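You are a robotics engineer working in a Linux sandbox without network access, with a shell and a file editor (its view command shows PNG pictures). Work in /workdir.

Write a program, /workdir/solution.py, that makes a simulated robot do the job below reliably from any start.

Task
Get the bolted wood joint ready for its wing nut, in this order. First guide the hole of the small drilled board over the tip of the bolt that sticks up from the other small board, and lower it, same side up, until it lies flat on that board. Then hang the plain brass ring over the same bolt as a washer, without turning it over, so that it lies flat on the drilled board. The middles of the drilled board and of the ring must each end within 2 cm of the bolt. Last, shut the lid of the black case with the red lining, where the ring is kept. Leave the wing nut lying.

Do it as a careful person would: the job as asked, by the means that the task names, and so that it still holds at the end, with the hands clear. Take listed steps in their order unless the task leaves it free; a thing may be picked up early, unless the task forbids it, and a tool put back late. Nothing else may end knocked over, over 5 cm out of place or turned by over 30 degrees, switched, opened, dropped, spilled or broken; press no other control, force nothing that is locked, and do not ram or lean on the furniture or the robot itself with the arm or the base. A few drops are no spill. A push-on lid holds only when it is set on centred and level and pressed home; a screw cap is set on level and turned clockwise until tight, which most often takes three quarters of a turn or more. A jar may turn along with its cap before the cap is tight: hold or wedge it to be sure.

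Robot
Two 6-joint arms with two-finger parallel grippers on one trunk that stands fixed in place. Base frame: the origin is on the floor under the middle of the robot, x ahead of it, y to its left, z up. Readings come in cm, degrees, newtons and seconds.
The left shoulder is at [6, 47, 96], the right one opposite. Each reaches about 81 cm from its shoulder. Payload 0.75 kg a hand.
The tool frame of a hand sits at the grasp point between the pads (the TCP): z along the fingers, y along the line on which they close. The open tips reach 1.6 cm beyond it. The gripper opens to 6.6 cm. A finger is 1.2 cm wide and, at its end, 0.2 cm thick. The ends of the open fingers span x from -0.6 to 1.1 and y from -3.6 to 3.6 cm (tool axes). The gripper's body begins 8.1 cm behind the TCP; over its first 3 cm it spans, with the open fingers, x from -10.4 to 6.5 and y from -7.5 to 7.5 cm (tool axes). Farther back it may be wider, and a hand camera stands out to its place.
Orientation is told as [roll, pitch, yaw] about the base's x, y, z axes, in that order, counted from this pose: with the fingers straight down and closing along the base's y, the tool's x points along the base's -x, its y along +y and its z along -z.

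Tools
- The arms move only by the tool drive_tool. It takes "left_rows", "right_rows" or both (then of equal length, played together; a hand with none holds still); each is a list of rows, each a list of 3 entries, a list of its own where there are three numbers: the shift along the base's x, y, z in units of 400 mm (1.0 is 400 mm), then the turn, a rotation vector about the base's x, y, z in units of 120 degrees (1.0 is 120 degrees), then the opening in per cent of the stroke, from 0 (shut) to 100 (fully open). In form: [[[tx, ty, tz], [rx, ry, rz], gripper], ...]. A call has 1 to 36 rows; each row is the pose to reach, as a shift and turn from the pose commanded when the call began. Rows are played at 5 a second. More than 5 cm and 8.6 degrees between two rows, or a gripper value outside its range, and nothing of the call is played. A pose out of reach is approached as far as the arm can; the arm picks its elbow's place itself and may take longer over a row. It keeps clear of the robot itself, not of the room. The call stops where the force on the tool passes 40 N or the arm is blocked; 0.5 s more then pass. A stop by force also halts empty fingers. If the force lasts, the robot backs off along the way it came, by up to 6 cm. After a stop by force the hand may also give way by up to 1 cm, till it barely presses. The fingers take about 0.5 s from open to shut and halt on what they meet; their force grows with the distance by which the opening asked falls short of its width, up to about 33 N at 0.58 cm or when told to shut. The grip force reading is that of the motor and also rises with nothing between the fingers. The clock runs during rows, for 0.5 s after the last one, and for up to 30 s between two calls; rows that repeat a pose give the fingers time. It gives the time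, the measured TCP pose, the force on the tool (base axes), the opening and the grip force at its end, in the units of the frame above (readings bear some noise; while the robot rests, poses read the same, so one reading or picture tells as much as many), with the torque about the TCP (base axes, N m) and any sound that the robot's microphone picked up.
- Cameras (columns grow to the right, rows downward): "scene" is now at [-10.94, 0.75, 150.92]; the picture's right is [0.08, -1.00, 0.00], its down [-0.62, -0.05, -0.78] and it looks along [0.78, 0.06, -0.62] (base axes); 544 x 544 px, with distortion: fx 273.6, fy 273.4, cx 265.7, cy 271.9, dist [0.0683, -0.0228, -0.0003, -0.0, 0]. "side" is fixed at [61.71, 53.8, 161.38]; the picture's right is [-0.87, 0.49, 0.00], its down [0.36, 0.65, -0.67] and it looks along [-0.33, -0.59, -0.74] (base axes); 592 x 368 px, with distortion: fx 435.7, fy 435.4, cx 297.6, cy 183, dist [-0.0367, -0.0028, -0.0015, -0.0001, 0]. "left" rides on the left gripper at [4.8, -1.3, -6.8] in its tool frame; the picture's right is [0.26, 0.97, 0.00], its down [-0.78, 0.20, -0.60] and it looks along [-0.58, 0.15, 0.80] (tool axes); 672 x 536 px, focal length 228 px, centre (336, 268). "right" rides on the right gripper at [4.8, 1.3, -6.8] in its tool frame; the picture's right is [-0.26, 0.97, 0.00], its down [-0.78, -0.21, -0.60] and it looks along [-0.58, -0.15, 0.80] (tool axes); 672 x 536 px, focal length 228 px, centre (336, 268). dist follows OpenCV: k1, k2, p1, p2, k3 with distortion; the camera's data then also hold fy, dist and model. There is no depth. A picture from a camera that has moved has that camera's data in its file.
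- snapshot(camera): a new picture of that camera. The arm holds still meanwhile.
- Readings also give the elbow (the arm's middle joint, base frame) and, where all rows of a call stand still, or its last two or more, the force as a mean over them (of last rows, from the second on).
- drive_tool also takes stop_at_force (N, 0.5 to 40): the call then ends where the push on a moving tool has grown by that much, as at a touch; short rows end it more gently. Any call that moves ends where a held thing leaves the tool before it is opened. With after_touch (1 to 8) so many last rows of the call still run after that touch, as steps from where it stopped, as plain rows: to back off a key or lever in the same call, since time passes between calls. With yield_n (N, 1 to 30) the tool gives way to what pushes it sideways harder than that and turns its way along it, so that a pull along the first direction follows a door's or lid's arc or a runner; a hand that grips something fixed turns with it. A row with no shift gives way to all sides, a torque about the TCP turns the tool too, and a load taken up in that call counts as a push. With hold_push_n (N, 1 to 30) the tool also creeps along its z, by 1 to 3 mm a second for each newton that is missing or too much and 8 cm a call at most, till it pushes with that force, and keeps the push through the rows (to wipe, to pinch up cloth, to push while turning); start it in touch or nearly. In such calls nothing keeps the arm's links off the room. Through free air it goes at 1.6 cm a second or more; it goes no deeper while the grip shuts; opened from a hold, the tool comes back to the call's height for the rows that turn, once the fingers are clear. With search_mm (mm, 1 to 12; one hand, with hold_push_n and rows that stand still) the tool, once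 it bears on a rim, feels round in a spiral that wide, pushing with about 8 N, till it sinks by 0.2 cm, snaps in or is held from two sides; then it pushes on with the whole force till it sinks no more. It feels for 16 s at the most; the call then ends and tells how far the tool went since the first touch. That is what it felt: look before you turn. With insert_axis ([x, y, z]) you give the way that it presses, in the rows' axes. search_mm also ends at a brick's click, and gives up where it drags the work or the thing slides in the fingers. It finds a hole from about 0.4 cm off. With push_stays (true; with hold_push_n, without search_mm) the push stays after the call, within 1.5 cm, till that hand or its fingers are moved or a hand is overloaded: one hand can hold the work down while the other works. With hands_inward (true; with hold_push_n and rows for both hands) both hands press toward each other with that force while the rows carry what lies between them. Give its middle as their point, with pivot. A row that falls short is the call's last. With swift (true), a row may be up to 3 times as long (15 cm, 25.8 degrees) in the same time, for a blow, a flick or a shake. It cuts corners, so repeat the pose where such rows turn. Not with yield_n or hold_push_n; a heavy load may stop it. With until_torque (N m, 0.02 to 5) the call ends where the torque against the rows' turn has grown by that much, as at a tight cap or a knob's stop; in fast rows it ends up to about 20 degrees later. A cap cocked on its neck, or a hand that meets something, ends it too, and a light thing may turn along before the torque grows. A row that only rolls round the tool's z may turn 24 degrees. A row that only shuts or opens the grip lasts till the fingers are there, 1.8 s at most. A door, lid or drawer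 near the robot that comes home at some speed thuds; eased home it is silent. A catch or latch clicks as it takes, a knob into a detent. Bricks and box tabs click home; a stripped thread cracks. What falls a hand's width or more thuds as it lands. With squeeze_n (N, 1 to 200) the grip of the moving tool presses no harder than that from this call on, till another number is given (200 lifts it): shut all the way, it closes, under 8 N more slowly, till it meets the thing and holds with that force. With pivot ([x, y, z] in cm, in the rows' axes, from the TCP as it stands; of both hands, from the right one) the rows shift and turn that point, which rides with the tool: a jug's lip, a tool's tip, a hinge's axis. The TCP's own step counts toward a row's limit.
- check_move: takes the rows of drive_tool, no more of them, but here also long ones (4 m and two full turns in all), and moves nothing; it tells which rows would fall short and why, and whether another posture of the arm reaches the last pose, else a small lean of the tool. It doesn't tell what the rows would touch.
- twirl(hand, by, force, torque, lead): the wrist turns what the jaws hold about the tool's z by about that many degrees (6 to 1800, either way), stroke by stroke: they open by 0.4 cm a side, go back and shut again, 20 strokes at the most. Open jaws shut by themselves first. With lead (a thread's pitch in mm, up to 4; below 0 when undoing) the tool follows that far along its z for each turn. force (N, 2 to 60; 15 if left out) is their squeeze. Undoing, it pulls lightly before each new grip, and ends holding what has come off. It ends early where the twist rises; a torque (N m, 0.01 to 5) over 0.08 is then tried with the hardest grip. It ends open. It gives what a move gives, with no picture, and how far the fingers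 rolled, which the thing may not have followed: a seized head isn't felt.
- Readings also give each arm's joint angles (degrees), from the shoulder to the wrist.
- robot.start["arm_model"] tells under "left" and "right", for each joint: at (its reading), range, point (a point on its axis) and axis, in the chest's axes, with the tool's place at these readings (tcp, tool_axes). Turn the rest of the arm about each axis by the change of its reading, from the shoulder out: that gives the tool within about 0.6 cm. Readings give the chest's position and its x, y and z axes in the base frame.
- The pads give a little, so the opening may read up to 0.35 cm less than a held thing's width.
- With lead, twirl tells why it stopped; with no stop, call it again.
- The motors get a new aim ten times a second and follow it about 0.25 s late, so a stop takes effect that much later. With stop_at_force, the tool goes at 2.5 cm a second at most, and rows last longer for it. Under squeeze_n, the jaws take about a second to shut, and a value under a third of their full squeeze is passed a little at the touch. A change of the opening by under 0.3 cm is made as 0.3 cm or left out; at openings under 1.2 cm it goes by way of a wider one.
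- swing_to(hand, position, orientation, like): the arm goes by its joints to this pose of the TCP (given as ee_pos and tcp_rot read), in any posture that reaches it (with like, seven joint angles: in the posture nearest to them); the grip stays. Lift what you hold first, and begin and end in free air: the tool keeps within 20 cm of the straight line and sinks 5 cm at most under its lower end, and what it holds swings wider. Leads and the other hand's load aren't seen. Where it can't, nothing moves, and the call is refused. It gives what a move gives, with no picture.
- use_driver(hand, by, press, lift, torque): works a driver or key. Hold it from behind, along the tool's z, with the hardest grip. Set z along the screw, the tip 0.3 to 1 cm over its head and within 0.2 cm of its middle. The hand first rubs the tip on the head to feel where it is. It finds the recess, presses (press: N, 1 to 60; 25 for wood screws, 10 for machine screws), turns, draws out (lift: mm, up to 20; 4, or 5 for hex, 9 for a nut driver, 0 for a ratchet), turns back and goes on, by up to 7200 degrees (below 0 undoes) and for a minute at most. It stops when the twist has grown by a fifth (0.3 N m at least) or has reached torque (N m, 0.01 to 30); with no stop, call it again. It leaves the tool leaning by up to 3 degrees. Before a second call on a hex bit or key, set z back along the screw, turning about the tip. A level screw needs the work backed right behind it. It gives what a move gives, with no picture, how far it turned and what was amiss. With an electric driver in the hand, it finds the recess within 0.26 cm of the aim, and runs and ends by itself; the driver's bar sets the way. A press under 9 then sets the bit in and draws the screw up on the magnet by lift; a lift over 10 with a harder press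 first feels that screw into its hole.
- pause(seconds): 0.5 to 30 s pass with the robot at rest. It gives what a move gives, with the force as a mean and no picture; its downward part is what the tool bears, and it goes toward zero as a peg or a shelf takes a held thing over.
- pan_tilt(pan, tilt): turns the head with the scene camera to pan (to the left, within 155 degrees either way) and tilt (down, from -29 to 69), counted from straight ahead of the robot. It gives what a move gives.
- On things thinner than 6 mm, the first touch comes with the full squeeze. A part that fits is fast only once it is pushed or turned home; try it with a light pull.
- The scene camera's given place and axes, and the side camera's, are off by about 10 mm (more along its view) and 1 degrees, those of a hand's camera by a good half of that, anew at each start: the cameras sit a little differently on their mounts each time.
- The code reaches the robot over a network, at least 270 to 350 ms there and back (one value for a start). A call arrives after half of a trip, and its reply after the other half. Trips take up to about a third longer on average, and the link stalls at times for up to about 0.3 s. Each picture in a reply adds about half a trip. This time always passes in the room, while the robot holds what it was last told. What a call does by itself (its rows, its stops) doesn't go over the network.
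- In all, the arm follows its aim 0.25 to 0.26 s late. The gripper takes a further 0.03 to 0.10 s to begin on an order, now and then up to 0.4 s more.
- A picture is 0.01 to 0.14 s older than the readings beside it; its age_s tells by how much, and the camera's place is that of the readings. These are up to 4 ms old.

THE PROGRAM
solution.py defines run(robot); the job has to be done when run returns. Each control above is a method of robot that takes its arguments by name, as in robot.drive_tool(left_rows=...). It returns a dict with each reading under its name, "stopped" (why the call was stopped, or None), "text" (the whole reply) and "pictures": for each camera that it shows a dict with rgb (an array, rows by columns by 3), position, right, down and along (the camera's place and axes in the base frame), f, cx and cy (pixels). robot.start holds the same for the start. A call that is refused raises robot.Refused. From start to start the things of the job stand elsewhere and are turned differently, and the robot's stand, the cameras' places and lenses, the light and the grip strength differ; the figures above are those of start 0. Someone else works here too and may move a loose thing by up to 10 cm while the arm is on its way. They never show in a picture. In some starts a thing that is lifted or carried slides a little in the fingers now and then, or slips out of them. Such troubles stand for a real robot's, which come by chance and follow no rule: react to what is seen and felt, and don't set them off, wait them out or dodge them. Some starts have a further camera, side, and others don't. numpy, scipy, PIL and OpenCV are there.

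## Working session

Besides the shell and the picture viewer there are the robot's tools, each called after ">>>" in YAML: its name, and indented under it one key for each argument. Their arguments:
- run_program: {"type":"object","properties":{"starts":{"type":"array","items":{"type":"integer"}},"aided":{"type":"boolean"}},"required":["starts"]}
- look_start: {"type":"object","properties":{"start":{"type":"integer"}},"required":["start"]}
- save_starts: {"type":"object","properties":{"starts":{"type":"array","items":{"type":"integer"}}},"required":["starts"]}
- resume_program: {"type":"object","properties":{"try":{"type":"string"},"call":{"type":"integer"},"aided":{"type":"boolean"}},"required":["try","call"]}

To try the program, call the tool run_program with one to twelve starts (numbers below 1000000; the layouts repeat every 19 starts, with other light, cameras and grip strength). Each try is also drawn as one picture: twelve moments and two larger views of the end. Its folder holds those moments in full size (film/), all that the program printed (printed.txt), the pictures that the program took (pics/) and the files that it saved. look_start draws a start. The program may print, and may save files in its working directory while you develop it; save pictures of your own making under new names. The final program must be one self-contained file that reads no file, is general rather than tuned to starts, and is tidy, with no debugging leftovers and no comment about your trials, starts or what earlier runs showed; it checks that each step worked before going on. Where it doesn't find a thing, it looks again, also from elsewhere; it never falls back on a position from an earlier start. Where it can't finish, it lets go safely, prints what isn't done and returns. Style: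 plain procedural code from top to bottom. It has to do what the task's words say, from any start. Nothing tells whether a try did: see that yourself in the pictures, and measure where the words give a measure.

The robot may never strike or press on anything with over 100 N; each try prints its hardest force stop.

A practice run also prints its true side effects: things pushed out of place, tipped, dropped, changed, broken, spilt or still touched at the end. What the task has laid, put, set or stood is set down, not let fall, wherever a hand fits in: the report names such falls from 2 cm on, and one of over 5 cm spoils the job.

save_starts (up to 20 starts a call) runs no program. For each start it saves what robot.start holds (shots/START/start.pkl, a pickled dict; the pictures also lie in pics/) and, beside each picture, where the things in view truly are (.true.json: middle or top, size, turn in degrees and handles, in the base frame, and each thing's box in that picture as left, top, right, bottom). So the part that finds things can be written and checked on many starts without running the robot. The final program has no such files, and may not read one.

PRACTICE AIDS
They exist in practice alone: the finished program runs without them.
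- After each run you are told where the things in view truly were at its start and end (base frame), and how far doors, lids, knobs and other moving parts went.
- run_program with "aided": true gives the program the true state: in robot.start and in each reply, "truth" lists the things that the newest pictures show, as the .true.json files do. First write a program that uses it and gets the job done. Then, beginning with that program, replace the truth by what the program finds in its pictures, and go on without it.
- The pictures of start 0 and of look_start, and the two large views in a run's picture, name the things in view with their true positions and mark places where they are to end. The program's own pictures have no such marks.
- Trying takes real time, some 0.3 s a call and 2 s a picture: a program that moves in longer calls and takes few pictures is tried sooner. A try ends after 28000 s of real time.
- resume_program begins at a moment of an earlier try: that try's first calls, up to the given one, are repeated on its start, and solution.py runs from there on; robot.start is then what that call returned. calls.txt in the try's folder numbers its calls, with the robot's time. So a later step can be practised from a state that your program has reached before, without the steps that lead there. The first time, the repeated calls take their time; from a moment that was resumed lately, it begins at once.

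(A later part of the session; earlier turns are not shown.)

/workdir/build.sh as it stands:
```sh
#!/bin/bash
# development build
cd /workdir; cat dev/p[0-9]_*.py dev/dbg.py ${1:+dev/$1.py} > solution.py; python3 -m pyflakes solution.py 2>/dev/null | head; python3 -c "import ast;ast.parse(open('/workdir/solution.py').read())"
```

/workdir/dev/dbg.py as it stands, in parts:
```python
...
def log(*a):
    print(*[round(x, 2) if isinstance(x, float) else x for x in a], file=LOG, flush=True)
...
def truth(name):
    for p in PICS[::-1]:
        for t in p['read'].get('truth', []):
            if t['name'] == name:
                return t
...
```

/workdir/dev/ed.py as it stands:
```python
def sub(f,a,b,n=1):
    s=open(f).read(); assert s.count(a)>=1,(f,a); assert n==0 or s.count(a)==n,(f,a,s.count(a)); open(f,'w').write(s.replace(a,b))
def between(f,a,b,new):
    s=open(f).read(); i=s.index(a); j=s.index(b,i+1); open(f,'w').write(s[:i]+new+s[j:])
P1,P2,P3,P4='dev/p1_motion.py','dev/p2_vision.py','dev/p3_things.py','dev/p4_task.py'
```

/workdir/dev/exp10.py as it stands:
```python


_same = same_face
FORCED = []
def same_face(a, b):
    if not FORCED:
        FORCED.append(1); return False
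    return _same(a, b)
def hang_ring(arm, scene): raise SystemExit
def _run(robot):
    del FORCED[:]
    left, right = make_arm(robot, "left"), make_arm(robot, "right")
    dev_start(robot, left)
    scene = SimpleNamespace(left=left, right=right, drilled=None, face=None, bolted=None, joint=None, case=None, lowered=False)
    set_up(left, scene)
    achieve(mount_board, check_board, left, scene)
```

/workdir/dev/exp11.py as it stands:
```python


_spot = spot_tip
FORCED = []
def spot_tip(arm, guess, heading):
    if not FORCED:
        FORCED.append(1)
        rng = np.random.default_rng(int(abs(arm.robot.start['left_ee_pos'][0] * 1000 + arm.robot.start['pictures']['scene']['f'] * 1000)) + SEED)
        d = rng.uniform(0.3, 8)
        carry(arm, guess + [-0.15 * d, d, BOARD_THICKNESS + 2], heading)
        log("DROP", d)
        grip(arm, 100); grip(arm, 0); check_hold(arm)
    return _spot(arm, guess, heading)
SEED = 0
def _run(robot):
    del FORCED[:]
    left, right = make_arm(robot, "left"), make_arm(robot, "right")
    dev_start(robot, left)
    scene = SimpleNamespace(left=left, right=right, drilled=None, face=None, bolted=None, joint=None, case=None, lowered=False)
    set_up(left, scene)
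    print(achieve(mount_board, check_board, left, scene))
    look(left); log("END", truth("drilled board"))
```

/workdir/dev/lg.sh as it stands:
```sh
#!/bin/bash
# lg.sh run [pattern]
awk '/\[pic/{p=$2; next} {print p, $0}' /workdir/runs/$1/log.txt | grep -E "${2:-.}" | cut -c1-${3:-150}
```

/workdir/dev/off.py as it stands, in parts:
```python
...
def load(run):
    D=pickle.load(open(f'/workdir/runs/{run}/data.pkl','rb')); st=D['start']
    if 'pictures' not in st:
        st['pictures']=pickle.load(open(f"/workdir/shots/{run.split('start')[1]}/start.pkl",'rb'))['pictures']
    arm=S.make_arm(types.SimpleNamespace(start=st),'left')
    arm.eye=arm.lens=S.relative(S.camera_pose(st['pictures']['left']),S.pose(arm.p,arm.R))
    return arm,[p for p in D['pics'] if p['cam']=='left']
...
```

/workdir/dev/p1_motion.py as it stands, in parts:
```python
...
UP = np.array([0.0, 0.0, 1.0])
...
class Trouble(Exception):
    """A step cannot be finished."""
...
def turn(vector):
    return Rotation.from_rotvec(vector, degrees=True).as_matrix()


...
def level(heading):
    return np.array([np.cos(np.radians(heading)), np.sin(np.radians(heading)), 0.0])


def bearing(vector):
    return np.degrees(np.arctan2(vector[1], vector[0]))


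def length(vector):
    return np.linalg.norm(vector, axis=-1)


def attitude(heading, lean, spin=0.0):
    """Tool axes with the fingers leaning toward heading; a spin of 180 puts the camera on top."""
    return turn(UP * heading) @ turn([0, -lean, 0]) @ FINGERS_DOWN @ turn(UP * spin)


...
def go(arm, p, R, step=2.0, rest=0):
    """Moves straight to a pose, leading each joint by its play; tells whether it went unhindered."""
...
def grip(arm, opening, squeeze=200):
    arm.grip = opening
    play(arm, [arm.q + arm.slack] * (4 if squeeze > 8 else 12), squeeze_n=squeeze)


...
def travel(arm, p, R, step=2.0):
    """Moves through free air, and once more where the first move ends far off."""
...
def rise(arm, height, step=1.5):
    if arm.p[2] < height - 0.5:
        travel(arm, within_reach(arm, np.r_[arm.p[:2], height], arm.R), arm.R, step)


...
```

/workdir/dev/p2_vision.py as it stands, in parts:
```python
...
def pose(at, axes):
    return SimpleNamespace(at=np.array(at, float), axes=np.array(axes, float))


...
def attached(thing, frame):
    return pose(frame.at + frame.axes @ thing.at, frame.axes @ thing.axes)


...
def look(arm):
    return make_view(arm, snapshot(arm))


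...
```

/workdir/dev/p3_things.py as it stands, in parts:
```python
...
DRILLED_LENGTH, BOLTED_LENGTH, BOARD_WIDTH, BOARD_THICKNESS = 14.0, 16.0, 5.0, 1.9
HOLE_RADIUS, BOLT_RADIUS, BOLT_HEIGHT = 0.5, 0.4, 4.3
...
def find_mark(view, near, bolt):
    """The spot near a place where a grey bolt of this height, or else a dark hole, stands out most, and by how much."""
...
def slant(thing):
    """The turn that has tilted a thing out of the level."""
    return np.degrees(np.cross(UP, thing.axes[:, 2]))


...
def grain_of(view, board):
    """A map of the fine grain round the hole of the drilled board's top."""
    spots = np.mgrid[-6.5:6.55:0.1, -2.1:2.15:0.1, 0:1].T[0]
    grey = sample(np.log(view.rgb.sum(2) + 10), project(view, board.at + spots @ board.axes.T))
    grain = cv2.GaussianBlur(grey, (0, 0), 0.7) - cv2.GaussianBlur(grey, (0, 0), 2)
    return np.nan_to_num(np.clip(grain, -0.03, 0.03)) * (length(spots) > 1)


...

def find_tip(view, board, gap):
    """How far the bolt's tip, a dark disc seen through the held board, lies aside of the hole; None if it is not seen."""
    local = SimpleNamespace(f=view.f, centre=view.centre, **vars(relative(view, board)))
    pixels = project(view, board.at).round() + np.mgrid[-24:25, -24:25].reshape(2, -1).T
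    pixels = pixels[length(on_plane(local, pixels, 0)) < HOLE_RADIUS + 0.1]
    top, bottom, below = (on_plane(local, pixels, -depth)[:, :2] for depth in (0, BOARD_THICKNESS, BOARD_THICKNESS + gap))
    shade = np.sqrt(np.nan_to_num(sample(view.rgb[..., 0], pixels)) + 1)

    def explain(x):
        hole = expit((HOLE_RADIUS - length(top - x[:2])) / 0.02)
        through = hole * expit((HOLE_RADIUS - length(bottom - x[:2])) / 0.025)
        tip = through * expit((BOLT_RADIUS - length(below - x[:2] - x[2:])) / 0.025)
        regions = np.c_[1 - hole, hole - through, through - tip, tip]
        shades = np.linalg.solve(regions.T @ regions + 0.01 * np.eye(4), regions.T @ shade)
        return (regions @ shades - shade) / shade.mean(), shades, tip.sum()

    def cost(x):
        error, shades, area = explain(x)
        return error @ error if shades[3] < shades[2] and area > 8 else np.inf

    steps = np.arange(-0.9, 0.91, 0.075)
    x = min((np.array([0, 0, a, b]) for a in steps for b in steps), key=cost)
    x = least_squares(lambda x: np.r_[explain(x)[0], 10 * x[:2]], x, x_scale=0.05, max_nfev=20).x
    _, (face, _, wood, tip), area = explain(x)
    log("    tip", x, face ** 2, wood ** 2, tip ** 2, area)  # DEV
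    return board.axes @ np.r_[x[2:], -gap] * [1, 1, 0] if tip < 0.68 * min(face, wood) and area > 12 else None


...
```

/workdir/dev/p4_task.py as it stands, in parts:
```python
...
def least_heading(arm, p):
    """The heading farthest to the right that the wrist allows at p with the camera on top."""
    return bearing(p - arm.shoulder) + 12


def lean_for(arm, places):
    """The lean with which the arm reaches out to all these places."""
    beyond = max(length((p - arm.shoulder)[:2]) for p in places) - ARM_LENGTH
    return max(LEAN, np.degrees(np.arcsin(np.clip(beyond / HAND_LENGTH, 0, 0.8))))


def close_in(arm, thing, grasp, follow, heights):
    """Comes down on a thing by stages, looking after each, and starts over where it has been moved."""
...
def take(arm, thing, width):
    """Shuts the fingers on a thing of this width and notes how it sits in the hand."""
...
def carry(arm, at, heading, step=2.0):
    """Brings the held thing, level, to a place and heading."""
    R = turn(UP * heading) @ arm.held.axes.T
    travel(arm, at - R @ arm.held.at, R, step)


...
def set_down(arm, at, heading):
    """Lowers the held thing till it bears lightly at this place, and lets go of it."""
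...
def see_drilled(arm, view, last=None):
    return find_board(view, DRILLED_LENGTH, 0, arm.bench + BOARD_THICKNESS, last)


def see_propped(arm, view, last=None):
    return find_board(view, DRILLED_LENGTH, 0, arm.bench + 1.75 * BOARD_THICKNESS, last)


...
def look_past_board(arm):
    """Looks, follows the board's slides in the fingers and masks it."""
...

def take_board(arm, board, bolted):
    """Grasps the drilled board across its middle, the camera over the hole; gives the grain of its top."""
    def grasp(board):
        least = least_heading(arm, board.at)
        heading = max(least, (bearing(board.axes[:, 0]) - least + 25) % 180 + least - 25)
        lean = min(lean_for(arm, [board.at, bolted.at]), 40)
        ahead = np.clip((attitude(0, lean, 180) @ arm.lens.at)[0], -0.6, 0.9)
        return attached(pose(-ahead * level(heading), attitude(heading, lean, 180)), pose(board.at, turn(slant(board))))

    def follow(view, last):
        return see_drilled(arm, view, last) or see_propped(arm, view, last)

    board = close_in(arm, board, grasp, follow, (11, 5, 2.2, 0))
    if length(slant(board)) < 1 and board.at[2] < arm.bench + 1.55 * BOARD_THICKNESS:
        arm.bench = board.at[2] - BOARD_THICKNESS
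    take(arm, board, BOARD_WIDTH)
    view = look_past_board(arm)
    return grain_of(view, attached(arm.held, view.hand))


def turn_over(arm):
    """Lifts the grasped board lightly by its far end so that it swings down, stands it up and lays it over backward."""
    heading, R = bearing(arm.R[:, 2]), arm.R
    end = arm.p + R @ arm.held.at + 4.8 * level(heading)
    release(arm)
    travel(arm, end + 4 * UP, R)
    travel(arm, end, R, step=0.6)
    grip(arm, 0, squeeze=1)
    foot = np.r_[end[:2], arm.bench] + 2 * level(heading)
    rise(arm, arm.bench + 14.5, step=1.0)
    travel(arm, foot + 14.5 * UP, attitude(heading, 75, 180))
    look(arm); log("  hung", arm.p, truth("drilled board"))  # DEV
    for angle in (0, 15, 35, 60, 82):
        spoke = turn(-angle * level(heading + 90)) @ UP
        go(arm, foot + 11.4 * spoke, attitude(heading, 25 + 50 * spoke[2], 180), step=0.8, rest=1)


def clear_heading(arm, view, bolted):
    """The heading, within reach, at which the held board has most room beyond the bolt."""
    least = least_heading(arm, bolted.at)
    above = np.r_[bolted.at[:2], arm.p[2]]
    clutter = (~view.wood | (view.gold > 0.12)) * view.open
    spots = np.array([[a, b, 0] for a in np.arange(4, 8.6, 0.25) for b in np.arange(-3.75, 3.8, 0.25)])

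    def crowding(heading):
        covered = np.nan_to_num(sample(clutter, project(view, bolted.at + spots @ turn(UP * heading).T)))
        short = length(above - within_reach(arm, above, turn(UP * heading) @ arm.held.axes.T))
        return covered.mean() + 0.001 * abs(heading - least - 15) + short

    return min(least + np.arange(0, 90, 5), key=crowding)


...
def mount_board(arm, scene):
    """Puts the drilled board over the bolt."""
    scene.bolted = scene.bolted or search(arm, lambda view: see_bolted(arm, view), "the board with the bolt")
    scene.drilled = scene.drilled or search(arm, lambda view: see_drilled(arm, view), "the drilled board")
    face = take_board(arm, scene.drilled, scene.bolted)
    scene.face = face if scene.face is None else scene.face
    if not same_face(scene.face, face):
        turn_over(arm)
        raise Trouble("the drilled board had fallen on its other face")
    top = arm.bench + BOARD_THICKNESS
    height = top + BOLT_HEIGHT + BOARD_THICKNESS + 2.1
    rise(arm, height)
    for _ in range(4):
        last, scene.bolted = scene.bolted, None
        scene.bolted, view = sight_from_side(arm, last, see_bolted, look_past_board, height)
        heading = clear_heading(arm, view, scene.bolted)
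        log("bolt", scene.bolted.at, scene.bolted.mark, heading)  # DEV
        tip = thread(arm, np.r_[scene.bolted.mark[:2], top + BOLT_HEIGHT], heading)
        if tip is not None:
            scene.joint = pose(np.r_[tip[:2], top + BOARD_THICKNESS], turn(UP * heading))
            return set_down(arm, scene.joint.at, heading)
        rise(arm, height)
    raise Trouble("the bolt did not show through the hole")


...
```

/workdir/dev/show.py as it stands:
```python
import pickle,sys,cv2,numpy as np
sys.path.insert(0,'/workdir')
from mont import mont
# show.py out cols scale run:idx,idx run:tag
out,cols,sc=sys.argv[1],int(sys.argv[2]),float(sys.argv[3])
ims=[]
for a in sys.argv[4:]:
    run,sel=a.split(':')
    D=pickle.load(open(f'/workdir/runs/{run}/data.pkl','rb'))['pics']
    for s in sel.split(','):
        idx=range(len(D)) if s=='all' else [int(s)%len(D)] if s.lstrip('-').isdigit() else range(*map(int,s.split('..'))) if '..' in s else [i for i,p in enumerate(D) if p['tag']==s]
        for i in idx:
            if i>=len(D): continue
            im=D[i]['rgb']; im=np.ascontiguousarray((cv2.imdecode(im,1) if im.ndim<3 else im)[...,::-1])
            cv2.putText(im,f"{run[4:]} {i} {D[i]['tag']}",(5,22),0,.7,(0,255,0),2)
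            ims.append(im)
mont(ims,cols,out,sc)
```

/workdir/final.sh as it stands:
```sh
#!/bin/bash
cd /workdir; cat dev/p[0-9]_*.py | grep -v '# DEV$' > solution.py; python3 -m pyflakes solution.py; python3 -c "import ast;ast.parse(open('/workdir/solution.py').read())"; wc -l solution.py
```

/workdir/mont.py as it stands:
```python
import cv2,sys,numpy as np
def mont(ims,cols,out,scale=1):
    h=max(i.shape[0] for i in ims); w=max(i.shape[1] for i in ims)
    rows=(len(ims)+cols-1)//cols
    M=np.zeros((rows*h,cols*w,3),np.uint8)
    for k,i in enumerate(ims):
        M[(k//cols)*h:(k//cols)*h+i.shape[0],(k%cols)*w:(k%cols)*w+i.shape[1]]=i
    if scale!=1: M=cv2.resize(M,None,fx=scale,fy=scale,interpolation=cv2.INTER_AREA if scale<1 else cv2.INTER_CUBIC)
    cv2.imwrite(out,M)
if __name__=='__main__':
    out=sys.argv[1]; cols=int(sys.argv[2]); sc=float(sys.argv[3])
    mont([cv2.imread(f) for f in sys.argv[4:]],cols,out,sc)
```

View /workdir/v/a.png

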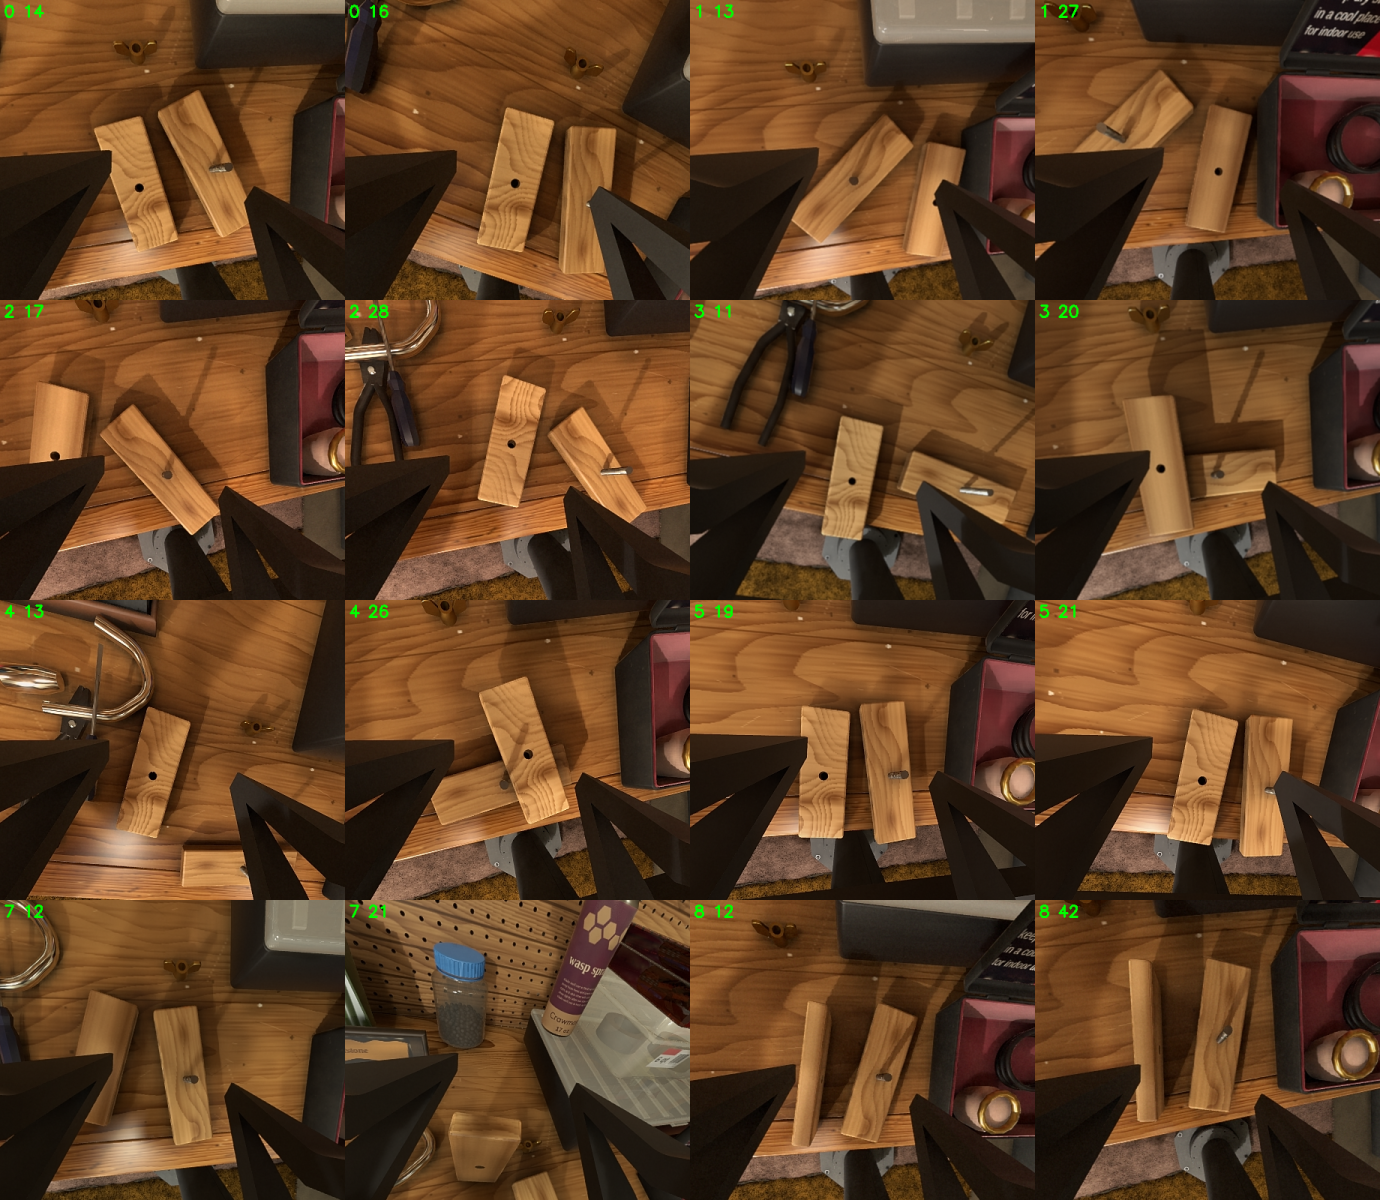

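```bash
cd /workdir; dev/lg.sh 022_start3 "." 170 | awk '$1>=20 && $1<=26' | cut -c1-170; echo; dev/lg.sh 022_start1 "close|TROUB" 120 | awk '$1>=13 && $1<=33'; echo;  dev/lg.sh 022_start4 "close|TROUB|held" 120 | awk '$1>=26 && $1<=34'; python3 dev/show.py v/a.png 4 0.52 022_start3:24,25 022_start1:18,25 022_start4:31,32,33 022_start7:19
```

```text
20     tilted [41.47 10.37 83.48] [-4.04 -0.12  0.  ] [1.   0.92 1.   1.   0.75]
20     board 14.0 0 [41.48 10.35 83.46] 1.64 [1.   0.75 1.   1.   0.75] [0.58 1.   1.   1.   1.  ] 2.26
20     tilted [41.47 10.37 83.48] [-4.05 -0.12  0.  ] [1.   0.92 1.   1.   0.75]
20     board 14.0 0 [41.48 10.35 83.46] 0.22 [1.   0.75 1.   1.   0.75] [0.58 1.   1.   1.   1.  ] 2.17
21 TROUBLE check_board the drilled board is not on the bolt 72.7 [39.12  7.01 93.85] 6.59  {'name': 'drilled board', 'centre': [41.2, 10.1, 82.8], 'size': [5.0, 14.0, 1.9
22     tilted [41.46 10.38 83.53] [-3.77 -0.57  0.  ] [0.92 1.   1.   0.83 0.58]
22     board 14.0 0 [41.48 10.36 83.54] 1.73 [0.92 1.   1.   0.83 0.67] [1. 1. 1. 1. 1.] 2.36
22     tilted [41.47 10.38 83.53] [-3.78 -0.56  0.  ] [1.   0.92 0.83 1.   0.58]
22     board 14.0 0 [41.48 10.36 83.54] 1.72 [1.   0.92 0.83 1.   0.67] [1. 1. 1. 1. 1.] 2.48
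22     tilted [41.47 10.38 83.53] [-3.78 -0.56  0.  ] [1.   0.92 0.83 1.   0.58]
22     board 14.0 0 [41.48 10.36 83.54] 1.72 [1.   0.92 0.83 1.   0.67] [1. 1. 1. 1. 1.] 2.48
22     tilted [41.47 10.38 83.53] [-3.76 -0.56  0.  ] [1.   0.92 0.83 1.   0.58]
22     board 14.0 0 [41.48 10.36 83.54] 1.72 [1.   0.92 0.83 1.   0.67] [1. 1. 1. 1. 1.] 2.43
22     tilted [41.46 10.38 83.53] [-3.77 -0.57  0.  ] [0.92 1.   1.   0.83 0.58]
22     board 14.0 0 [41.48 10.36 83.54] 0.3 [0.92 1.   1.   0.83 0.67] [1. 1. 1. 1. 1.] 2.36
22   close 11 [41.48 10.36 83.54] [0. 0.] [-0.02 -0.18  0.09]
23     tilted [41.5  10.29 83.59] [-1.01  0.1   0.  ] [0.92 0.75 1.   1.   0.67]
23     board 14.0 0 [41.5  10.28 83.59] 1.77 [0.92 0.83 1.   1.   0.67] [1. 1. 1. 1. 1.] 2.38
23     tilted [41.5  10.29 83.59] [-1.01  0.1   0.  ] [0.92 0.75 1.   1.   0.67]
23     board 14.0 0 [41.5  10.28 83.58] 1.77 [0.92 0.83 1.   1.   0.67] [1. 1. 1. 1. 1.] 2.48
23     tilted [41.5  10.29 83.59] [-1.01  0.11  0.  ] [0.75 0.92 1.   1.   0.67]
23     board 14.0 0 [41.5  10.28 83.59] 1.77 [0.83 0.92 1.   1.   0.67] [1. 1. 1. 1. 1.] 2.5
23     tilted [41.5  10.29 83.59] [-1.01  0.1   0.  ] [0.92 0.75 1.   1.   0.67]
23     board 14.0 0 [41.5  10.28 83.59] 0.34 [0.92 0.83 1.   1.   0.67] [1. 1. 1. 1. 1.] 2.38
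23   close 5 [41.5  10.28 83.59] [0. 0.] [-0.03 -0.15 -0.51]
24     tilted [41.52 10.19 83.66] [ 2.17 -0.4   0.  ] [1.   0.75 0.5  0.83 0.92]
24     board 14.0 0 [41.52 10.2  83.66] 1.84 [1.   0.75 1.   1.   0.67] [1. 1. 1. 1. 1.] 2.44
24     tilted [41.52 10.19 83.66] [ 2.19 -0.42  0.  ] [1.   0.75 0.5  0.83 0.92]
24     board 14.0 0 [41.52 10.2  83.66] 1.84 [1.   0.75 0.83 1.   0.67] [1. 1. 1. 1. 1.] 2.45
24     tilted [41.52 10.19 83.66] [ 2.19 -0.42  0.  ] [1.   0.75 0.5  0.83 0.92]
24     board 14.0 0 [41.52 10.2  83.66] 1.84 [1.   0.75 0.83 1.   0.67] [1. 1. 1. 1. 1.] 2.46
24     tilted [41.52 10.19 83.66] [ 2.17 -0.4   0.  ] [1.   0.75 0.5  0.83 0.92]
24     board 14.0 0 [41.52 10.2  83.66] 0.42 [1.   0.75 1.   1.   0.67] [1. 1. 1. 1. 1.] 2.44
24   close 2.2 [41.52 10.2  83.66] [0. 0.] [ 0.13 -0.11  0.26]
25     tilted [41.51 10.22 83.69] [ 1.02 -0.59  0.  ] [0.67 0.6  0.67 1.   0.67]
25     board 14.0 0 [41.52 10.23 83.69] 1.87 [0.58 0.5  0.67 1.   0.67] [1.   0.83 1.   1.   1.  ] 2.41
25     tilted [41.5  10.2  83.68] [ 2.85 -0.93  0.  ] [0.67 0.9  0.5  0.5  1.  ]
25     board 14.0 0 [41.5  10.12 83.3 ] 1.48 [0.5 1.  0.  0.  1. ] [1.   0.83 1.   1.   1.  ] 2.42
25     tilted [41.51 10.2  83.68] [ 2.49 -0.86  0.  ] [0.67 0.7  0.5  0.67 0.83]
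25     board 14.0 0 [41.5  10.13 83.39] 1.57 [0.42 1.   0.   1.   1.  ] [1.   0.83 1.   1.   1.  ] 2.45
25     tilted [41.51 10.22 83.69] [ 1.02 -0.59  0.  ] [0.67 0.6  0.67 1.   0.67]
25     board 14.0 0 [41.52 10.23 83.69] 0.44 [0.58 0.5  0.67 1.   0.67] [1.   0.83 1.   1.   1.  ] 2.41
25     tilted [41.51 10.22 83.67] [ 0.07 -0.28  0.  ] [0.67 0.5  0.17 1.   0.67]
25     board 14.0 0 [41.51 10.22 83.65] 0.41 [0.67 0.6  0.33 1.   0.58] [1.   0.83 1.   1.   1.  ] 2.4
26 TROUBLE mount_board the hand could not close in 83.5 [40.9  10.31 83.59] 6.59  {'name': 'drilled board', 'centre': [41.2, 10.1, 82.8], 'size': [5.0, 14.0, 1.9], 'yaw':

20 TROUBLE check_board the drilled board is not on the bolt 87.2 [37.97  3.95 99.97] 6.6  {'name': 'drilled board', 'cen
21   close 11 [46.08 -5.65 81.69] [0. 0.] [ 0.07 -0.59 -1.15]
22   close 11 [46.   -5.87 81.77] [0. 0.] [-0.05 -0.18  0.06]
23   close 5 [46.03 -5.86 81.82] [0. 0.] [ 0.09 -0.29  0.01]
24   close 2.2 [45.96 -5.88 81.82] [0. 0.] [-0.11 -0.05 -0.22]
26 TROUBLE mount_board the hand could not close in 100.7 [45.83 -5.82 81.99] 6.58  {'name': 'drilled board', 'centre': [
28 TROUBLE check_board the drilled board is not on the bolt 108.5 [44.69 -4.25 93.93] 6.6  {'name': 'drilled board', 'ce
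29   close 11 [46.02 -5.86 81.77] [0. 0.] [ 0.05 -0.05 -0.24]
30   close 5 [46.01 -5.86 81.78] [0. 0.] [ 0.13 -0.3  -0.06]
31   close 2.2 [45.98 -5.87 81.83] [0. 0.] [ 0.09 -0.09 -0.05]
32   close 0 [45.96 -5.86 81.84] [0. 0.] [-0.09  0.01 -0.02]

27 TROUBLE check_board the drilled board is not on the bolt 98.1 [38.78  5.08 94.08] 6.59  {'name': 'drilled board', 'ce
28   close 11 [41.31  2.39 84.09] [0. 0.] [ 0.23  0.02 -0.1 ]
29   close 5 [41.12  2.24 84.16] [0. 0.] [-0.   -0.27 -0.04]
30   close 2.2 [41.02  2.15 84.14] [0. 0.] [-0.15 -0.23 -0.03]
31   close 0 [41.    1.98 84.18] [0. 0.] [ 0.03 -0.24  0.17]
32   close 0 [41.04  1.92 84.17] [0. 0.] [ 0.04 -0.2   0.16]
33     held [ 0.04  0.12 -0.31] [-0.1  -0.11] [0.   0.11 0.5  0.5  1.  ]
```

View /workdir/v/a.png

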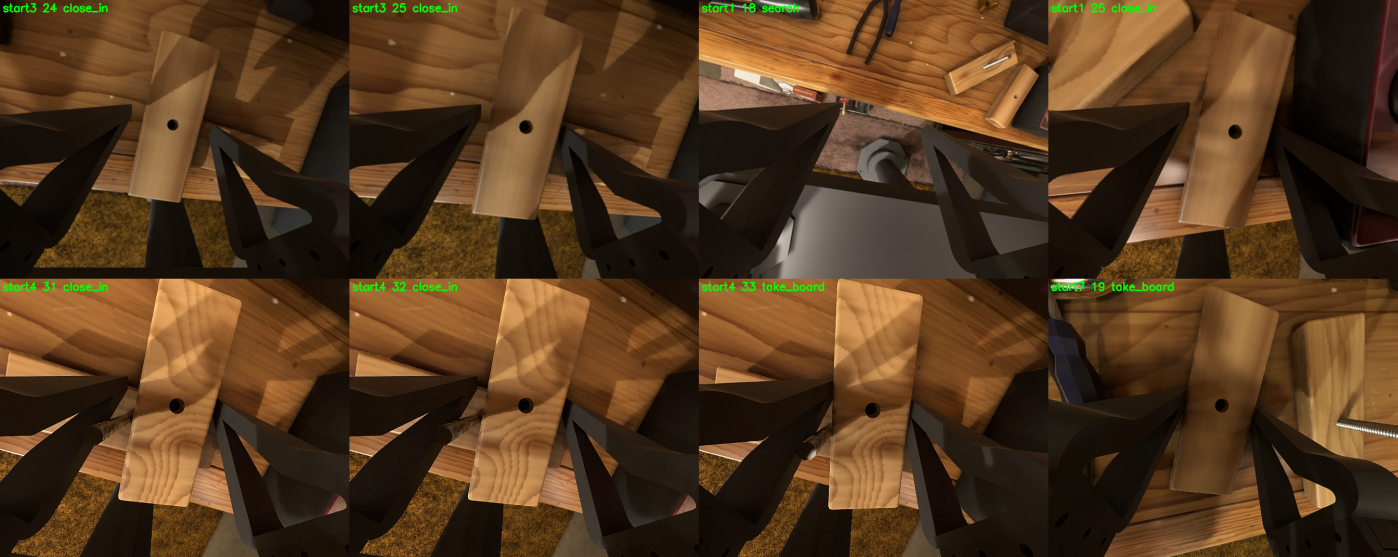

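```bash
cd /workdir; python3 - <<'E'
import sys; sys.path.insert(0,'dev')
from ed import *
between(P3,'def same_face','def find_tip','''def same_face(firsts, seconds):
    """Whether two sets of maps of grain show the same face, either way round."""
    likeness = max(cv2.matchTemplate(first, second[3:-3, 3:-3][::way, ::way], cv2.TM_CCOEFF_NORMED).max()
                   for first in firsts for second in seconds for way in (1, -1))
    log("  face", float(likeness))  # DEV
    return likeness > 0.5


''')
between(P4,'def take_board','def clear_heading','''def take_board(arm, board, bolted):
    """Grasps the drilled board across its middle, the camera over the hole; gives its pose with the grain of its top."""
    def grasp(board):
        least = least_heading(arm, board.at)
        heading = max(least, (bearing(board.axes[:, 0]) - least + 25) % 180 + least - 25)
        lean = min(lean_for(arm, [board.at, bolted.at]), 40)
        ahead = np.clip((attitude(0, lean, 180) @ arm.lens.at)[0], -0.6, 0.9)
        return attached(pose(-ahead * level(heading), attitude(heading, lean, 180)), pose(board.at, turn(slant(board))))

    def follow(view, last):
        found = see_drilled(arm, view, last) or see_propped(arm, view, last)
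        if found is not None:
            grains.append(grain_of(view, found))
            return found
        hole, contrast = find_mark(view, last.at, 0)
        return last if grains and contrast > 1 and length(hole - last.at) < 0.4 else None

    grains = []
    board = close_in(arm, board, grasp, follow, (11, 5, 2.2, 0))
    if length(slant(board)) < 1 and board.at[2] < arm.bench + 1.55 * BOARD_THICKNESS:
        arm.bench = board.at[2] - BOARD_THICKNESS
    take(arm, board, BOARD_WIDTH)
    taken = attached(arm.held, look_past_board(arm).hand)
    taken.grains = grains
    return taken


def turn_over(arm, home):
    """Lays the board where it first lay, lifts it lightly by its far end till it hangs, stands it up and lays it over."""
    heading = bearing(home.axes[:, 0])
    carry(arm, home.at + 8 * UP, heading)
    set_down(arm, home.at, heading)
    end, foot = home.at + 4.8 * level(heading), home.at + 6.8 * level(heading) - BOARD_THICKNESS * UP
    R = attitude(heading, lean_for(arm, [end]), 180)
    travel(arm, end + 4 * UP, R)
    travel(arm, end, R, step=0.6)
    grip(arm, 0, squeeze=3)
    rise(arm, foot[2] + 14.5, step=1.0)
    travel(arm, foot + 14.5 * UP, attitude(heading, 80, 180))
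    look(arm); log("  hung", arm.p, truth("drilled board"))  # DEV
    for angle in (0, 15, 35, 60, 82):
        spoke = turn(-angle * level(heading + 90)) @ UP
        go(arm, foot + 11.4 * spoke, attitude(heading, 25 + 55 * spoke[2], 180), step=0.8, rest=1)


''')
between(P4,'    face = take_board','    for _ in range(4):\n        last, scene.bolted','''    taken = take_board(arm, scene.drilled, scene.bolted)
    scene.home = scene.home or taken
    top = arm.bench + BOARD_THICKNESS
    height = top + BOLT_HEIGHT + BOARD_THICKNESS + 2.1
    rise(arm, height)
    if not same_face(scene.home.grains, taken.grains):
        turn_over(arm, scene.home)
        raise Trouble("the drilled board had fallen on its other face")
''')
sub(P4,'face=None','home=None')
E
sed -i 's/face=None/home=None/' dev/exp10.py dev/exp11.py; ./build.sh exp10
```

```text
(no output)
```

>>> run_program:
  starts: [7,9,14,11]
  aided: true

```text
start 7: the program ran to its end; ended at 154 s after 87 calls; force stops 1, the hardest at 54 N; side effects: none; picture: runs/023_start7/film.png
truly, at the start (base frame, cm): drilled board middle [39.6, 23.1, 80.9], turned -90.0 degrees; board with bolt middle [44.6, 13.0, 83.1], turned -173.0 degrees; brass ring middle [37.9, -10.3, 85.4], turned -90.0 degrees; red-lined case lid middle [52.7, -15.4, 92.2], turned to 104.0 degrees (shut 0.0, open 104.0); cleaner spray trigger middle [41.7, -30.1, 102.6], turned to -0.0 degrees (shut 0.0, open 22.0); weed control spray trigger middle [50.9, -29.5, 102.6], turned to -0.0 degrees (shut 0.0, open 22.0); cleaner spray bottle middle [39.3, -32.8, 93.5], turned -132.0 degrees; buffing pad middle [37.9, -10.3, 82.9], turned -90.0 degrees; weed control spray bottle middle [48.5, -32.2, 93.5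], turned -132.0 degrees; red-lined case middle [42.0, -14.8, 82.5], turned -93.0 degrees; coiled black cable middle [43.8, -18.4, 81.6]; glue bottle cap middle [30.8, -48.3, 91.1], turned -150.0 degrees; glue bottle middle [30.8, -48.3, 86.2], turned -150.0 degrees; smoked plastic case lid middle [69.9, -12.1, 104.3], turned to -0.0 degrees (shut 0.0, open 100.0); smoked plastic case middle [70.0, -12.1, 101.0], turned -90.0 degrees; wing nut middle [57.0, 13.0, 81.0], turned -90.0 degrees
truly, at the end (base frame, cm): drilled board middle [44.7, 12.8, 82.8], turned -106.0 degrees; board with bolt middle [44.7, 12.9, 83.1], turned -173.0 degrees; brass ring middle [37.9, -10.3, 85.4], turned -90.0 degrees; red-lined case lid middle [52.7, -15.4, 92.2], turned to 104.0 degrees (shut 0.0, open 104.0); wing nut middle [57.0, 13.0, 81.0], turned -90.0 degrees; small screwdriver middle [52.7, 31.2, 82.0], turned -2.0 degrees; cleaner spray trigger middle [41.7, -30.1, 102.6], turned to -0.0 degrees (shut 0.0, open 22.0); pliers handle middle [48.7, 33.6, 80.4], turned to 0.0 degrees (shut 0.0, open 30.0); pliers middle [48.5, 35.5, 80.4], turned -12.0 degrees; bent chrome tube middle [57.6, 30.3, 81.1], turned -106.0 degrees; buffing pad middle [37.9, -10.3, 82.9], turned -90.0 degrees; cleaner spray bottle middle [39.3, -32.8, 93.5], turned -132.0 degrees; weed control spray trigger middle [50.9, -29.5, 102.6], turned to -0.0 degrees (shut 0.0, open 22.0); glue bottle cap middle [30.8, -48.3, 91.1], turned -150.0 degrees; red-lined case middle [42.0, -14.8, 82.5], turned -93.0 degrees; coiled black cable middle [43.8, -18.4, 81.6]
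truly, parts that move: red-lined case lid turns from 0 (shut) to 104 (open) degrees: 104 at the start, 104 to 104 on the way, 104 at the end; cleaner spray trigger turns from 0 (shut) to 22 (open) degrees: -0 at the start, -0 to -0 on the way, -0 at the end; weed control spray trigger turns from 0 (shut) to 22 (open) degrees: -0 at the start, -0 to -0 on the way, -0 at the end; smoked plastic case lid turns from 0 (shut) to 100 (open) degrees: -0 at the start, -0 to -0 on the way, -0 at the end; pliers handle turns from 0 (shut) to 30 (open) degrees: 0 at the start, 0 to 0 on the way, 0 at the end; oilstone box lid turns from 0 (shut) to 108 (open) degrees: 108 at the start, 108 to 108 on the way, 108 at the end
mount_board: the drilled board had fallen on its other face
check_board: the drilled board is not on the bolt

start 9: the program ran to its end; ended at 229 s after 122 calls; force stops 0; side effects: none; picture: runs/023_start9/film.png
truly, at the start (base frame, cm): drilled board middle [55.5, 15.3, 80.9], turned -90.0 degrees; board with bolt middle [46.2, 0.6, 83.1], turned 58.0 degrees; brass ring middle [42.9, -15.3, 85.4], turned -90.0 degrees; red-lined case lid middle [57.7, -20.4, 92.2], turned to 104.0 degrees (shut 0.0, open 104.0); cleaner spray trigger middle [46.7, -35.1, 102.6], turned to -0.0 degrees (shut 0.0, open 22.0); hand drill crank middle [48.6, 59.2, 84.9], turned to 0.0 degrees (shut 0.0, open 360.0); right case latch middle [41.0, 84.4, 87.2], turned to 140.0 degrees (shut 0.0, open 140.0); hand drill chuck middle [45.8, 63.5, 81.7], turned to 0.0 degrees (shut 0.0, open 360.0); flaring tool middle [51.9, 69.7, 82.5], turned 97.0 degrees; buffing pad middle [42.9, -15.3, 82.9], turned -90.0 degrees; weed control spray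 trigger middle [55.9, -34.5, 102.6], turned to -0.0 degrees (shut 0.0, open 22.0); cleaner spray bottle middle [44.3, -37.8, 93.5], turned -132.0 degrees; hand drill middle [48.0, 50.6, 81.8], turned 100.0 degrees; drill cord middle [47.0, 78.5, 79.4]; red-lined case middle [47.0, -19.8, 82.5], turned -93.0 degrees; coiled black cable middle [48.8, -23.4, 81.6]
truly, at the end (base frame, cm): drilled board middle [46.2, 0.6, 82.8], turned -112.0 degrees; board with bolt middle [46.1, 0.7, 83.1], turned 58.0 degrees; brass ring middle [42.9, -15.3, 85.4], turned -90.0 degrees; red-lined case lid middle [57.7, -20.4, 92.2], turned to 104.0 degrees (shut 0.0, open 104.0); buffing pad middle [42.9, -15.3, 82.9], turned -90.0 degrees; wing nut middle [62.0, 8.0, 81.0], turned -90.0 degrees; red-lined case middle [47.0, -19.8, 82.5], turned -93.0 degrees; small screwdriver middle [57.7, 26.2, 82.0], turned -2.0 degrees; coiled black cable middle [48.8, -23.4, 81.6]; cleaner spray trigger middle [46.7, -35.1, 102.6], turned to -0.0 degrees (shut 0.0, open 22.0); pliers handle middle [53.7, 28.6, 80.4], turned to 0.0 degrees (shut 0.0, open 30.0); bent chrome tube middle [62.6, 25.3, 81.1], turned -106.0 degrees; pliers middle [53.5, 30.5, 80.4], turned -12.0 degrees; cleaner spray bottle middle [44.3, -37.8, 93.5], turned -132.0 degrees; glue bottle cap middle [35.8, -53.3, 91.1], turned -150.0 degrees; weed control spray trigger middle [55.9, -34.5, 102.6], turned to -0.0 degrees (shut 0.0, open 22.0)
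truly, parts that move: red-lined case lid turns from 0 (shut) to 104 (open) degrees: 104 at the start, 104 to 104 on the way, 104 at the end; cleaner spray trigger turns from 0 (shut) to 22 (open) degrees: -0 at the start, -0 to -0 on the way, -0 at the end; hand drill crank turns from 0 (shut) to 360 (open) degrees: 0 at the start, 0 to 0 on the way, 0 at the end; right case latch turns from 0 (shut) to 140 (open) degrees: 140 at the start, 140 to 140 on the way, 140 at the end; hand drill chuck turns from 0 (shut) to 360 (open) degrees: 0 at the start, 0 to 0 on the way, 0 at the end; weed control spray trigger turns from 0 (shut) to 22 (open) degrees: -0 at the start, -0 to -0 on the way, -0 at the end; pliers handle turns from 0 (shut) to 30 (open) degrees: 0 at the start, 0 to 0 on the way, 0 at the end; oilstone box lid turns from 0 (shut) to 108 (open) degrees: 108 at the start, 108 to 108 on the way, 108 at the end
mount_board: the drilled board had fallen on its other face
check_board: the drilled board is not on the bolt
mount_board: the drilled board had fallen on its other face
check_board: the drilled board is not on the bolt

start 14: the program ran to its end; ended at 204 s after 111 calls; force stops 0; side effects: none; picture: runs/023_start14/film.png
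truly, at the start (base frame, cm): drilled board middle [42.0, 21.2, 80.9], turned -90.0 degrees; board with bolt middle [43.1, 7.4, 83.1], turned -95.0 degrees; brass ring middle [37.9, -10.3, 85.4], turned -90.0 degrees; red-lined case lid middle [52.7, -15.4, 92.2], turned to 104.0 degrees (shut 0.0, open 104.0); cleaner spray trigger middle [41.7, -30.1, 102.6], turned to -0.0 degrees (shut 0.0, open 22.0); weed control spray trigger middle [50.9, -29.5, 102.6], turned to -0.0 degrees (shut 0.0, open 22.0); cleaner spray bottle middle [39.3, -32.8, 93.5], turned -132.0 degrees; buffing pad middle [37.9, -10.3, 82.9], turned -90.0 degrees; weed control spray bottle middle [48.5, -32.2, 93.5], turned -132.0 degrees; red-lined case middle [42.0, -14.8, 82.5], turned -93.0 degrees; coiled black cable middle [43.8, -18.4, 81.6]; glue bottle cap middle [30.8, -48.3, 91.1], turned -150.0 degrees; smoked plastic case lid middle [69.9, -12.1, 104.3], turned to -0.0 degrees (shut 0.0, open 100.0); glue bottle middle [30.8, -48.3, 86.2], turned -150.0 degrees; smoked plastic case middle [70.0, -12.1, 101.0], turned -90.0 degrees; wing nut middle [57.0, 13.0, 81.0], turned -90.0 degrees
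truly, at the end (base frame, cm): drilled board middle [43.0, 7.5, 82.8], turned -110.0 degrees; board with bolt middle [43.1, 7.4, 83.1], turned -95.0 degrees; brass ring middle [37.9, -10.3, 85.4], turned -90.0 degrees; red-lined case lid middle [52.7, -15.4, 92.2], turned to 104.0 degrees (shut 0.0, open 104.0); buffing pad middle [37.9, -10.3, 82.9], turned -90.0 degrees; wing nut middle [57.0, 13.0, 81.0], turned -90.0 degrees; cleaner spray trigger middle [41.7, -30.1, 102.6], turned to -0.0 degrees (shut 0.0, open 22.0); small screwdriver middle [52.7, 31.2, 82.0], turned -2.0 degrees; red-lined case middle [42.0, -14.8, 82.5], turned -93.0 degrees; pliers handle middle [48.7, 33.6, 80.4], turned to 0.0 degrees (shut 0.0, open 30.0); bent chrome tube middle [57.6, 30.3, 81.1], turned -106.0 degrees; coiled black cable middle [43.8, -18.4, 81.6]; pliers middle [48.5, 35.5, 80.4], turned -12.0 degrees; glue bottle cap middle [30.8, -48.3, 91.1], turned -150.0 degrees; weed control spray trigger middle [50.9, -29.5, 102.6], turned to -0.0 degrees (shut 0.0, open 22.0); cleaner spray bottle middle [39.3, -32.8, 93.5], turned -132.0 degrees
truly, parts that move: red-lined case lid turns from 0 (shut) to 104 (open) degrees: 104 at the start, 104 to 104 on the way, 104 at the end; cleaner spray trigger turns from 0 (shut) to 22 (open) degrees: -0 at the start, -0 to -0 on the way, -0 at the end; weed control spray trigger turns from 0 (shut) to 22 (open) degrees: -0 at the start, -0 to -0 on the way, -0 at the end; smoked plastic case lid turns from 0 (shut) to 100 (open) degrees: -0 at the start, -0 to -0 on the way, -0 at the end; pliers handle turns from 0 (shut) to 30 (open) degrees: 0 at the start, 0 to 0 on the way, 0 at the end; oilstone box lid turns from 0 (shut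) to 108 (open) degrees: 108 at the start, 108 to 108 on the way, 108 at the end
mount_board: the drilled board had fallen on its other face
check_board: the drilled board is not on the bolt
mount_board: the drilled board had fallen on its other face
check_board: the drilled board is not on the bolt

start 11: the program ran to its end; ended at 221 s after 129 calls; force stops 1, the hardest at 46 N; side effects: none; picture: runs/023_start11/film.png
truly, at the start (base frame, cm): drilled board middle [38.6, 25.2, 80.9], turned -90.0 degrees; board with bolt middle [41.0, 10.3, 83.1], turned 103.0 degrees; brass ring middle [37.9, -10.3, 85.4], turned -90.0 degrees; red-lined case lid middle [52.7, -15.4, 92.2], turned to 104.0 degrees (shut 0.0, open 104.0); cleaner spray trigger middle [41.7, -30.1, 102.6], turned to -0.0 degrees (shut 0.0, open 22.0); weed control spray trigger middle [50.9, -29.5, 102.6], turned to -0.0 degrees (shut 0.0, open 22.0); cleaner spray bottle middle [39.3, -32.8, 93.5], turned -132.0 degrees; buffing pad middle [37.9, -10.3, 82.9], turned -90.0 degrees; weed control spray bottle middle [48.5, -32.2, 93.5], turned -132.0 degrees; red-lined case middle [42.0, -14.8, 82.5], turned -93.0 degrees; coiled black cable middle [43.8, -18.4, 81.6]; glue bottle cap middle [30.8, -48.3, 91.1], turned -150.0 degrees; glue bottle middle [30.8, -48.3, 86.2], turned -150.0 degrees; smoked plastic case lid middle [69.9, -12.1, 104.3], turned to -0.0 degrees (shut 0.0, open 100.0); putty tin middle [41.3, -53.5, 90.8], turned -150.0 degrees; smoked plastic case middle [70.0, -12.1, 101.0], turned -90.0 degrees
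truly, at the end (base frame, cm): drilled board middle [41.1, 10.2, 82.8], turned -110.0 degrees; board with bolt middle [41.0, 10.2, 83.1], turned 103.0 degrees; brass ring middle [37.9, -10.3, 85.4], turned -90.0 degrees; red-lined case lid middle [52.7, -15.4, 92.2], turned to 104.0 degrees (shut 0.0, open 104.0); wing nut middle [57.0, 13.0, 81.0], turned -90.0 degrees; cleaner spray trigger middle [41.7, -30.1, 102.6], turned to -0.0 degrees (shut 0.0, open 22.0); buffing pad middle [37.9, -10.3, 82.9], turned -90.0 degrees; small screwdriver middle [52.7, 30.9, 81.9], turned -5.0 degrees; pliers handle middle [48.7, 33.6, 80.4], turned to -0.0 degrees (shut 0.0, open 30.0); pliers middle [48.5, 35.5, 80.4], turned -12.0 degrees; red-lined case middle [42.0, -14.8, 82.5], turned -93.0 degrees; bent chrome tube middle [57.5, 30.9, 81.2], turned -104.0 degrees; weed control spray trigger middle [50.9, -29.5, 102.6], turned to -0.0 degrees (shut 0.0, open 22.0); glue bottle cap middle [30.8, -48.3, 91.1], turned -150.0 degrees; cleaner spray bottle middle [39.3, -32.8, 93.5], turned -132.0 degrees; coiled black cable middle [43.8, -18.4, 81.6]
truly, parts that move: red-lined case lid turns from 0 (shut) to 104 (open) degrees: 104 at the start, 104 to 104 on the way, 104 at the end; cleaner spray trigger turns from 0 (shut) to 22 (open) degrees: -0 at the start, -0 to -0 on the way, -0 at the end; weed control spray trigger turns from 0 (shut) to 22 (open) degrees: -0 at the start, -0 to -0 on the way, -0 at the end; smoked plastic case lid turns from 0 (shut) to 100 (open) degrees: -0 at the start, -0 to -0 on the way, -0 at the end; pliers handle turns from 0 (shut) to 30 (open) degrees: 0 at the start, 0 to 0 on the way, -0 at the end; oilstone box lid turns from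 0 (shut) to 108 (open) degrees: 108 at the start, 108 to 108 on the way, 108 at the end
mount_board: the drilled board had fallen on its other face
check_board: the drilled board is not on the bolt
mount_board: the drilled board had fallen on its other face
check_board: the drilled board is not on the bolt
```

```bash
cd /workdir; ./final.sh >/dev/null 2>&1; for s in 7 9 14 11; do echo == $s; dev/lg.sh 023_start$s "hung|TROUBLE mount|face" 330 | sed -e "s/'name': 'drilled board', //; s/'size': \[5.0, 14.0, 1.9\], //; s/'foot_top.*//" | head -9; python3 - <<E
import pickle,numpy as np
np.set_printoptions(precision=0,suppress=True)
for m in pickle.load(open('runs/023_start$s/data.pkl','rb'))['moves']:
    if not m[8]: print('  STOP',m[9],m[10],m[1],m[2],m[5],m[6])
E
done; python3 dev/show.py v/a.png 4 0.52 023_start7:turn_over,works 023_start11:turn_over,works
```

```text
== 7
11   hung [45.8  23.48 93.76] {'centre': [39.6, 23.2, 80.9], 'yaw': -90.0, 'tilt': 0, 
12 TROUBLE mount_board the drilled board had fallen on its other face 91.4 [35.39 23.03 83.2 ] 0.0  {'centre': [39.6, 23.2, 80.9], 'yaw': -90.0, 'tilt': 0, 
21   face 0.99
  STOP mount_board 91.4 [ 59.  13. 137. -92.  42. -36.] [ 52.  14. 133. -65.  25. -65.] [ 52.  12. 132. -68.  28. -63.] 12
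== 9
11   hung [62.28 15.94 94.32] {'centre': [65.9, 14.7, 89.2], 'yaw': -92.0, 'tilt': 119, 
12 TROUBLE mount_board the drilled board had fallen on its other face 92.1 [50.92 16.   81.41] 5.02  {'centre': [57.7, 15.4, 80.9], 'yaw': -90.0, 'tilt': 180, 
19   face 0.17
21   hung [62.21 15.91 94.35] {'centre': [65.9, 14.7, 89.2], 'yaw': -92.0, 'tilt': 63, 
22 TROUBLE mount_board the drilled board had fallen on its other face 163.0 [50.77 16.01 81.4 ] 4.98  {'centre': [57.4, 15.4, 80.9], 'yaw': -90.0, 'tilt': 0, 
29   face 0.99
== 14
11   hung [49.16 21.47 94.1 ] {'centre': [50.6, 21.5, 88.0], 'yaw': -91.0, 'tilt': 96, 
12 TROUBLE mount_board the drilled board had fallen on its other face 81.9 [37.96 21.59 81.57] 4.98  {'centre': [42.5, 21.3, 81.0], 'yaw': -89.0, 'tilt': 180, 
19   face 0.2
21   hung [49.13 21.4  94.17] {'centre': [50.6, 21.4, 88.1], 'yaw': -91.0, 'tilt': 84, 
22 TROUBLE mount_board the drilled board had fallen on its other face 151.7 [37.87 21.73 81.57] 4.98  {'centre': [42.4, 21.4, 80.9], 'yaw': -90.0, 'tilt': 0, 
29   face 0.96
== 11
13   hung [54.9  22.78 94.47] {'centre': [58.3, 24.4, 88.8], 'yaw': -90.0, 'tilt': 106, 
14 TROUBLE mount_board the drilled board had fallen on its other face 90.3 [43.45 23.19 81.65] 4.98  {'centre': [49.1, 24.1, 81.0], 'yaw': -89.0, 'tilt': 180, 
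21   face 0.21
23   hung [54.73 22.63 94.55] {'centre': [57.0, 24.3, 88.5], 'yaw': -91.0, 'tilt': 86, 
24 TROUBLE mount_board the drilled board had fallen on its other face 155.9 [43.44 23.15 81.65] 4.98  {'centre': [47.6, 24.0, 81.0], 'yaw': -89.0, 'tilt': 0, 
31   face 0.96
```

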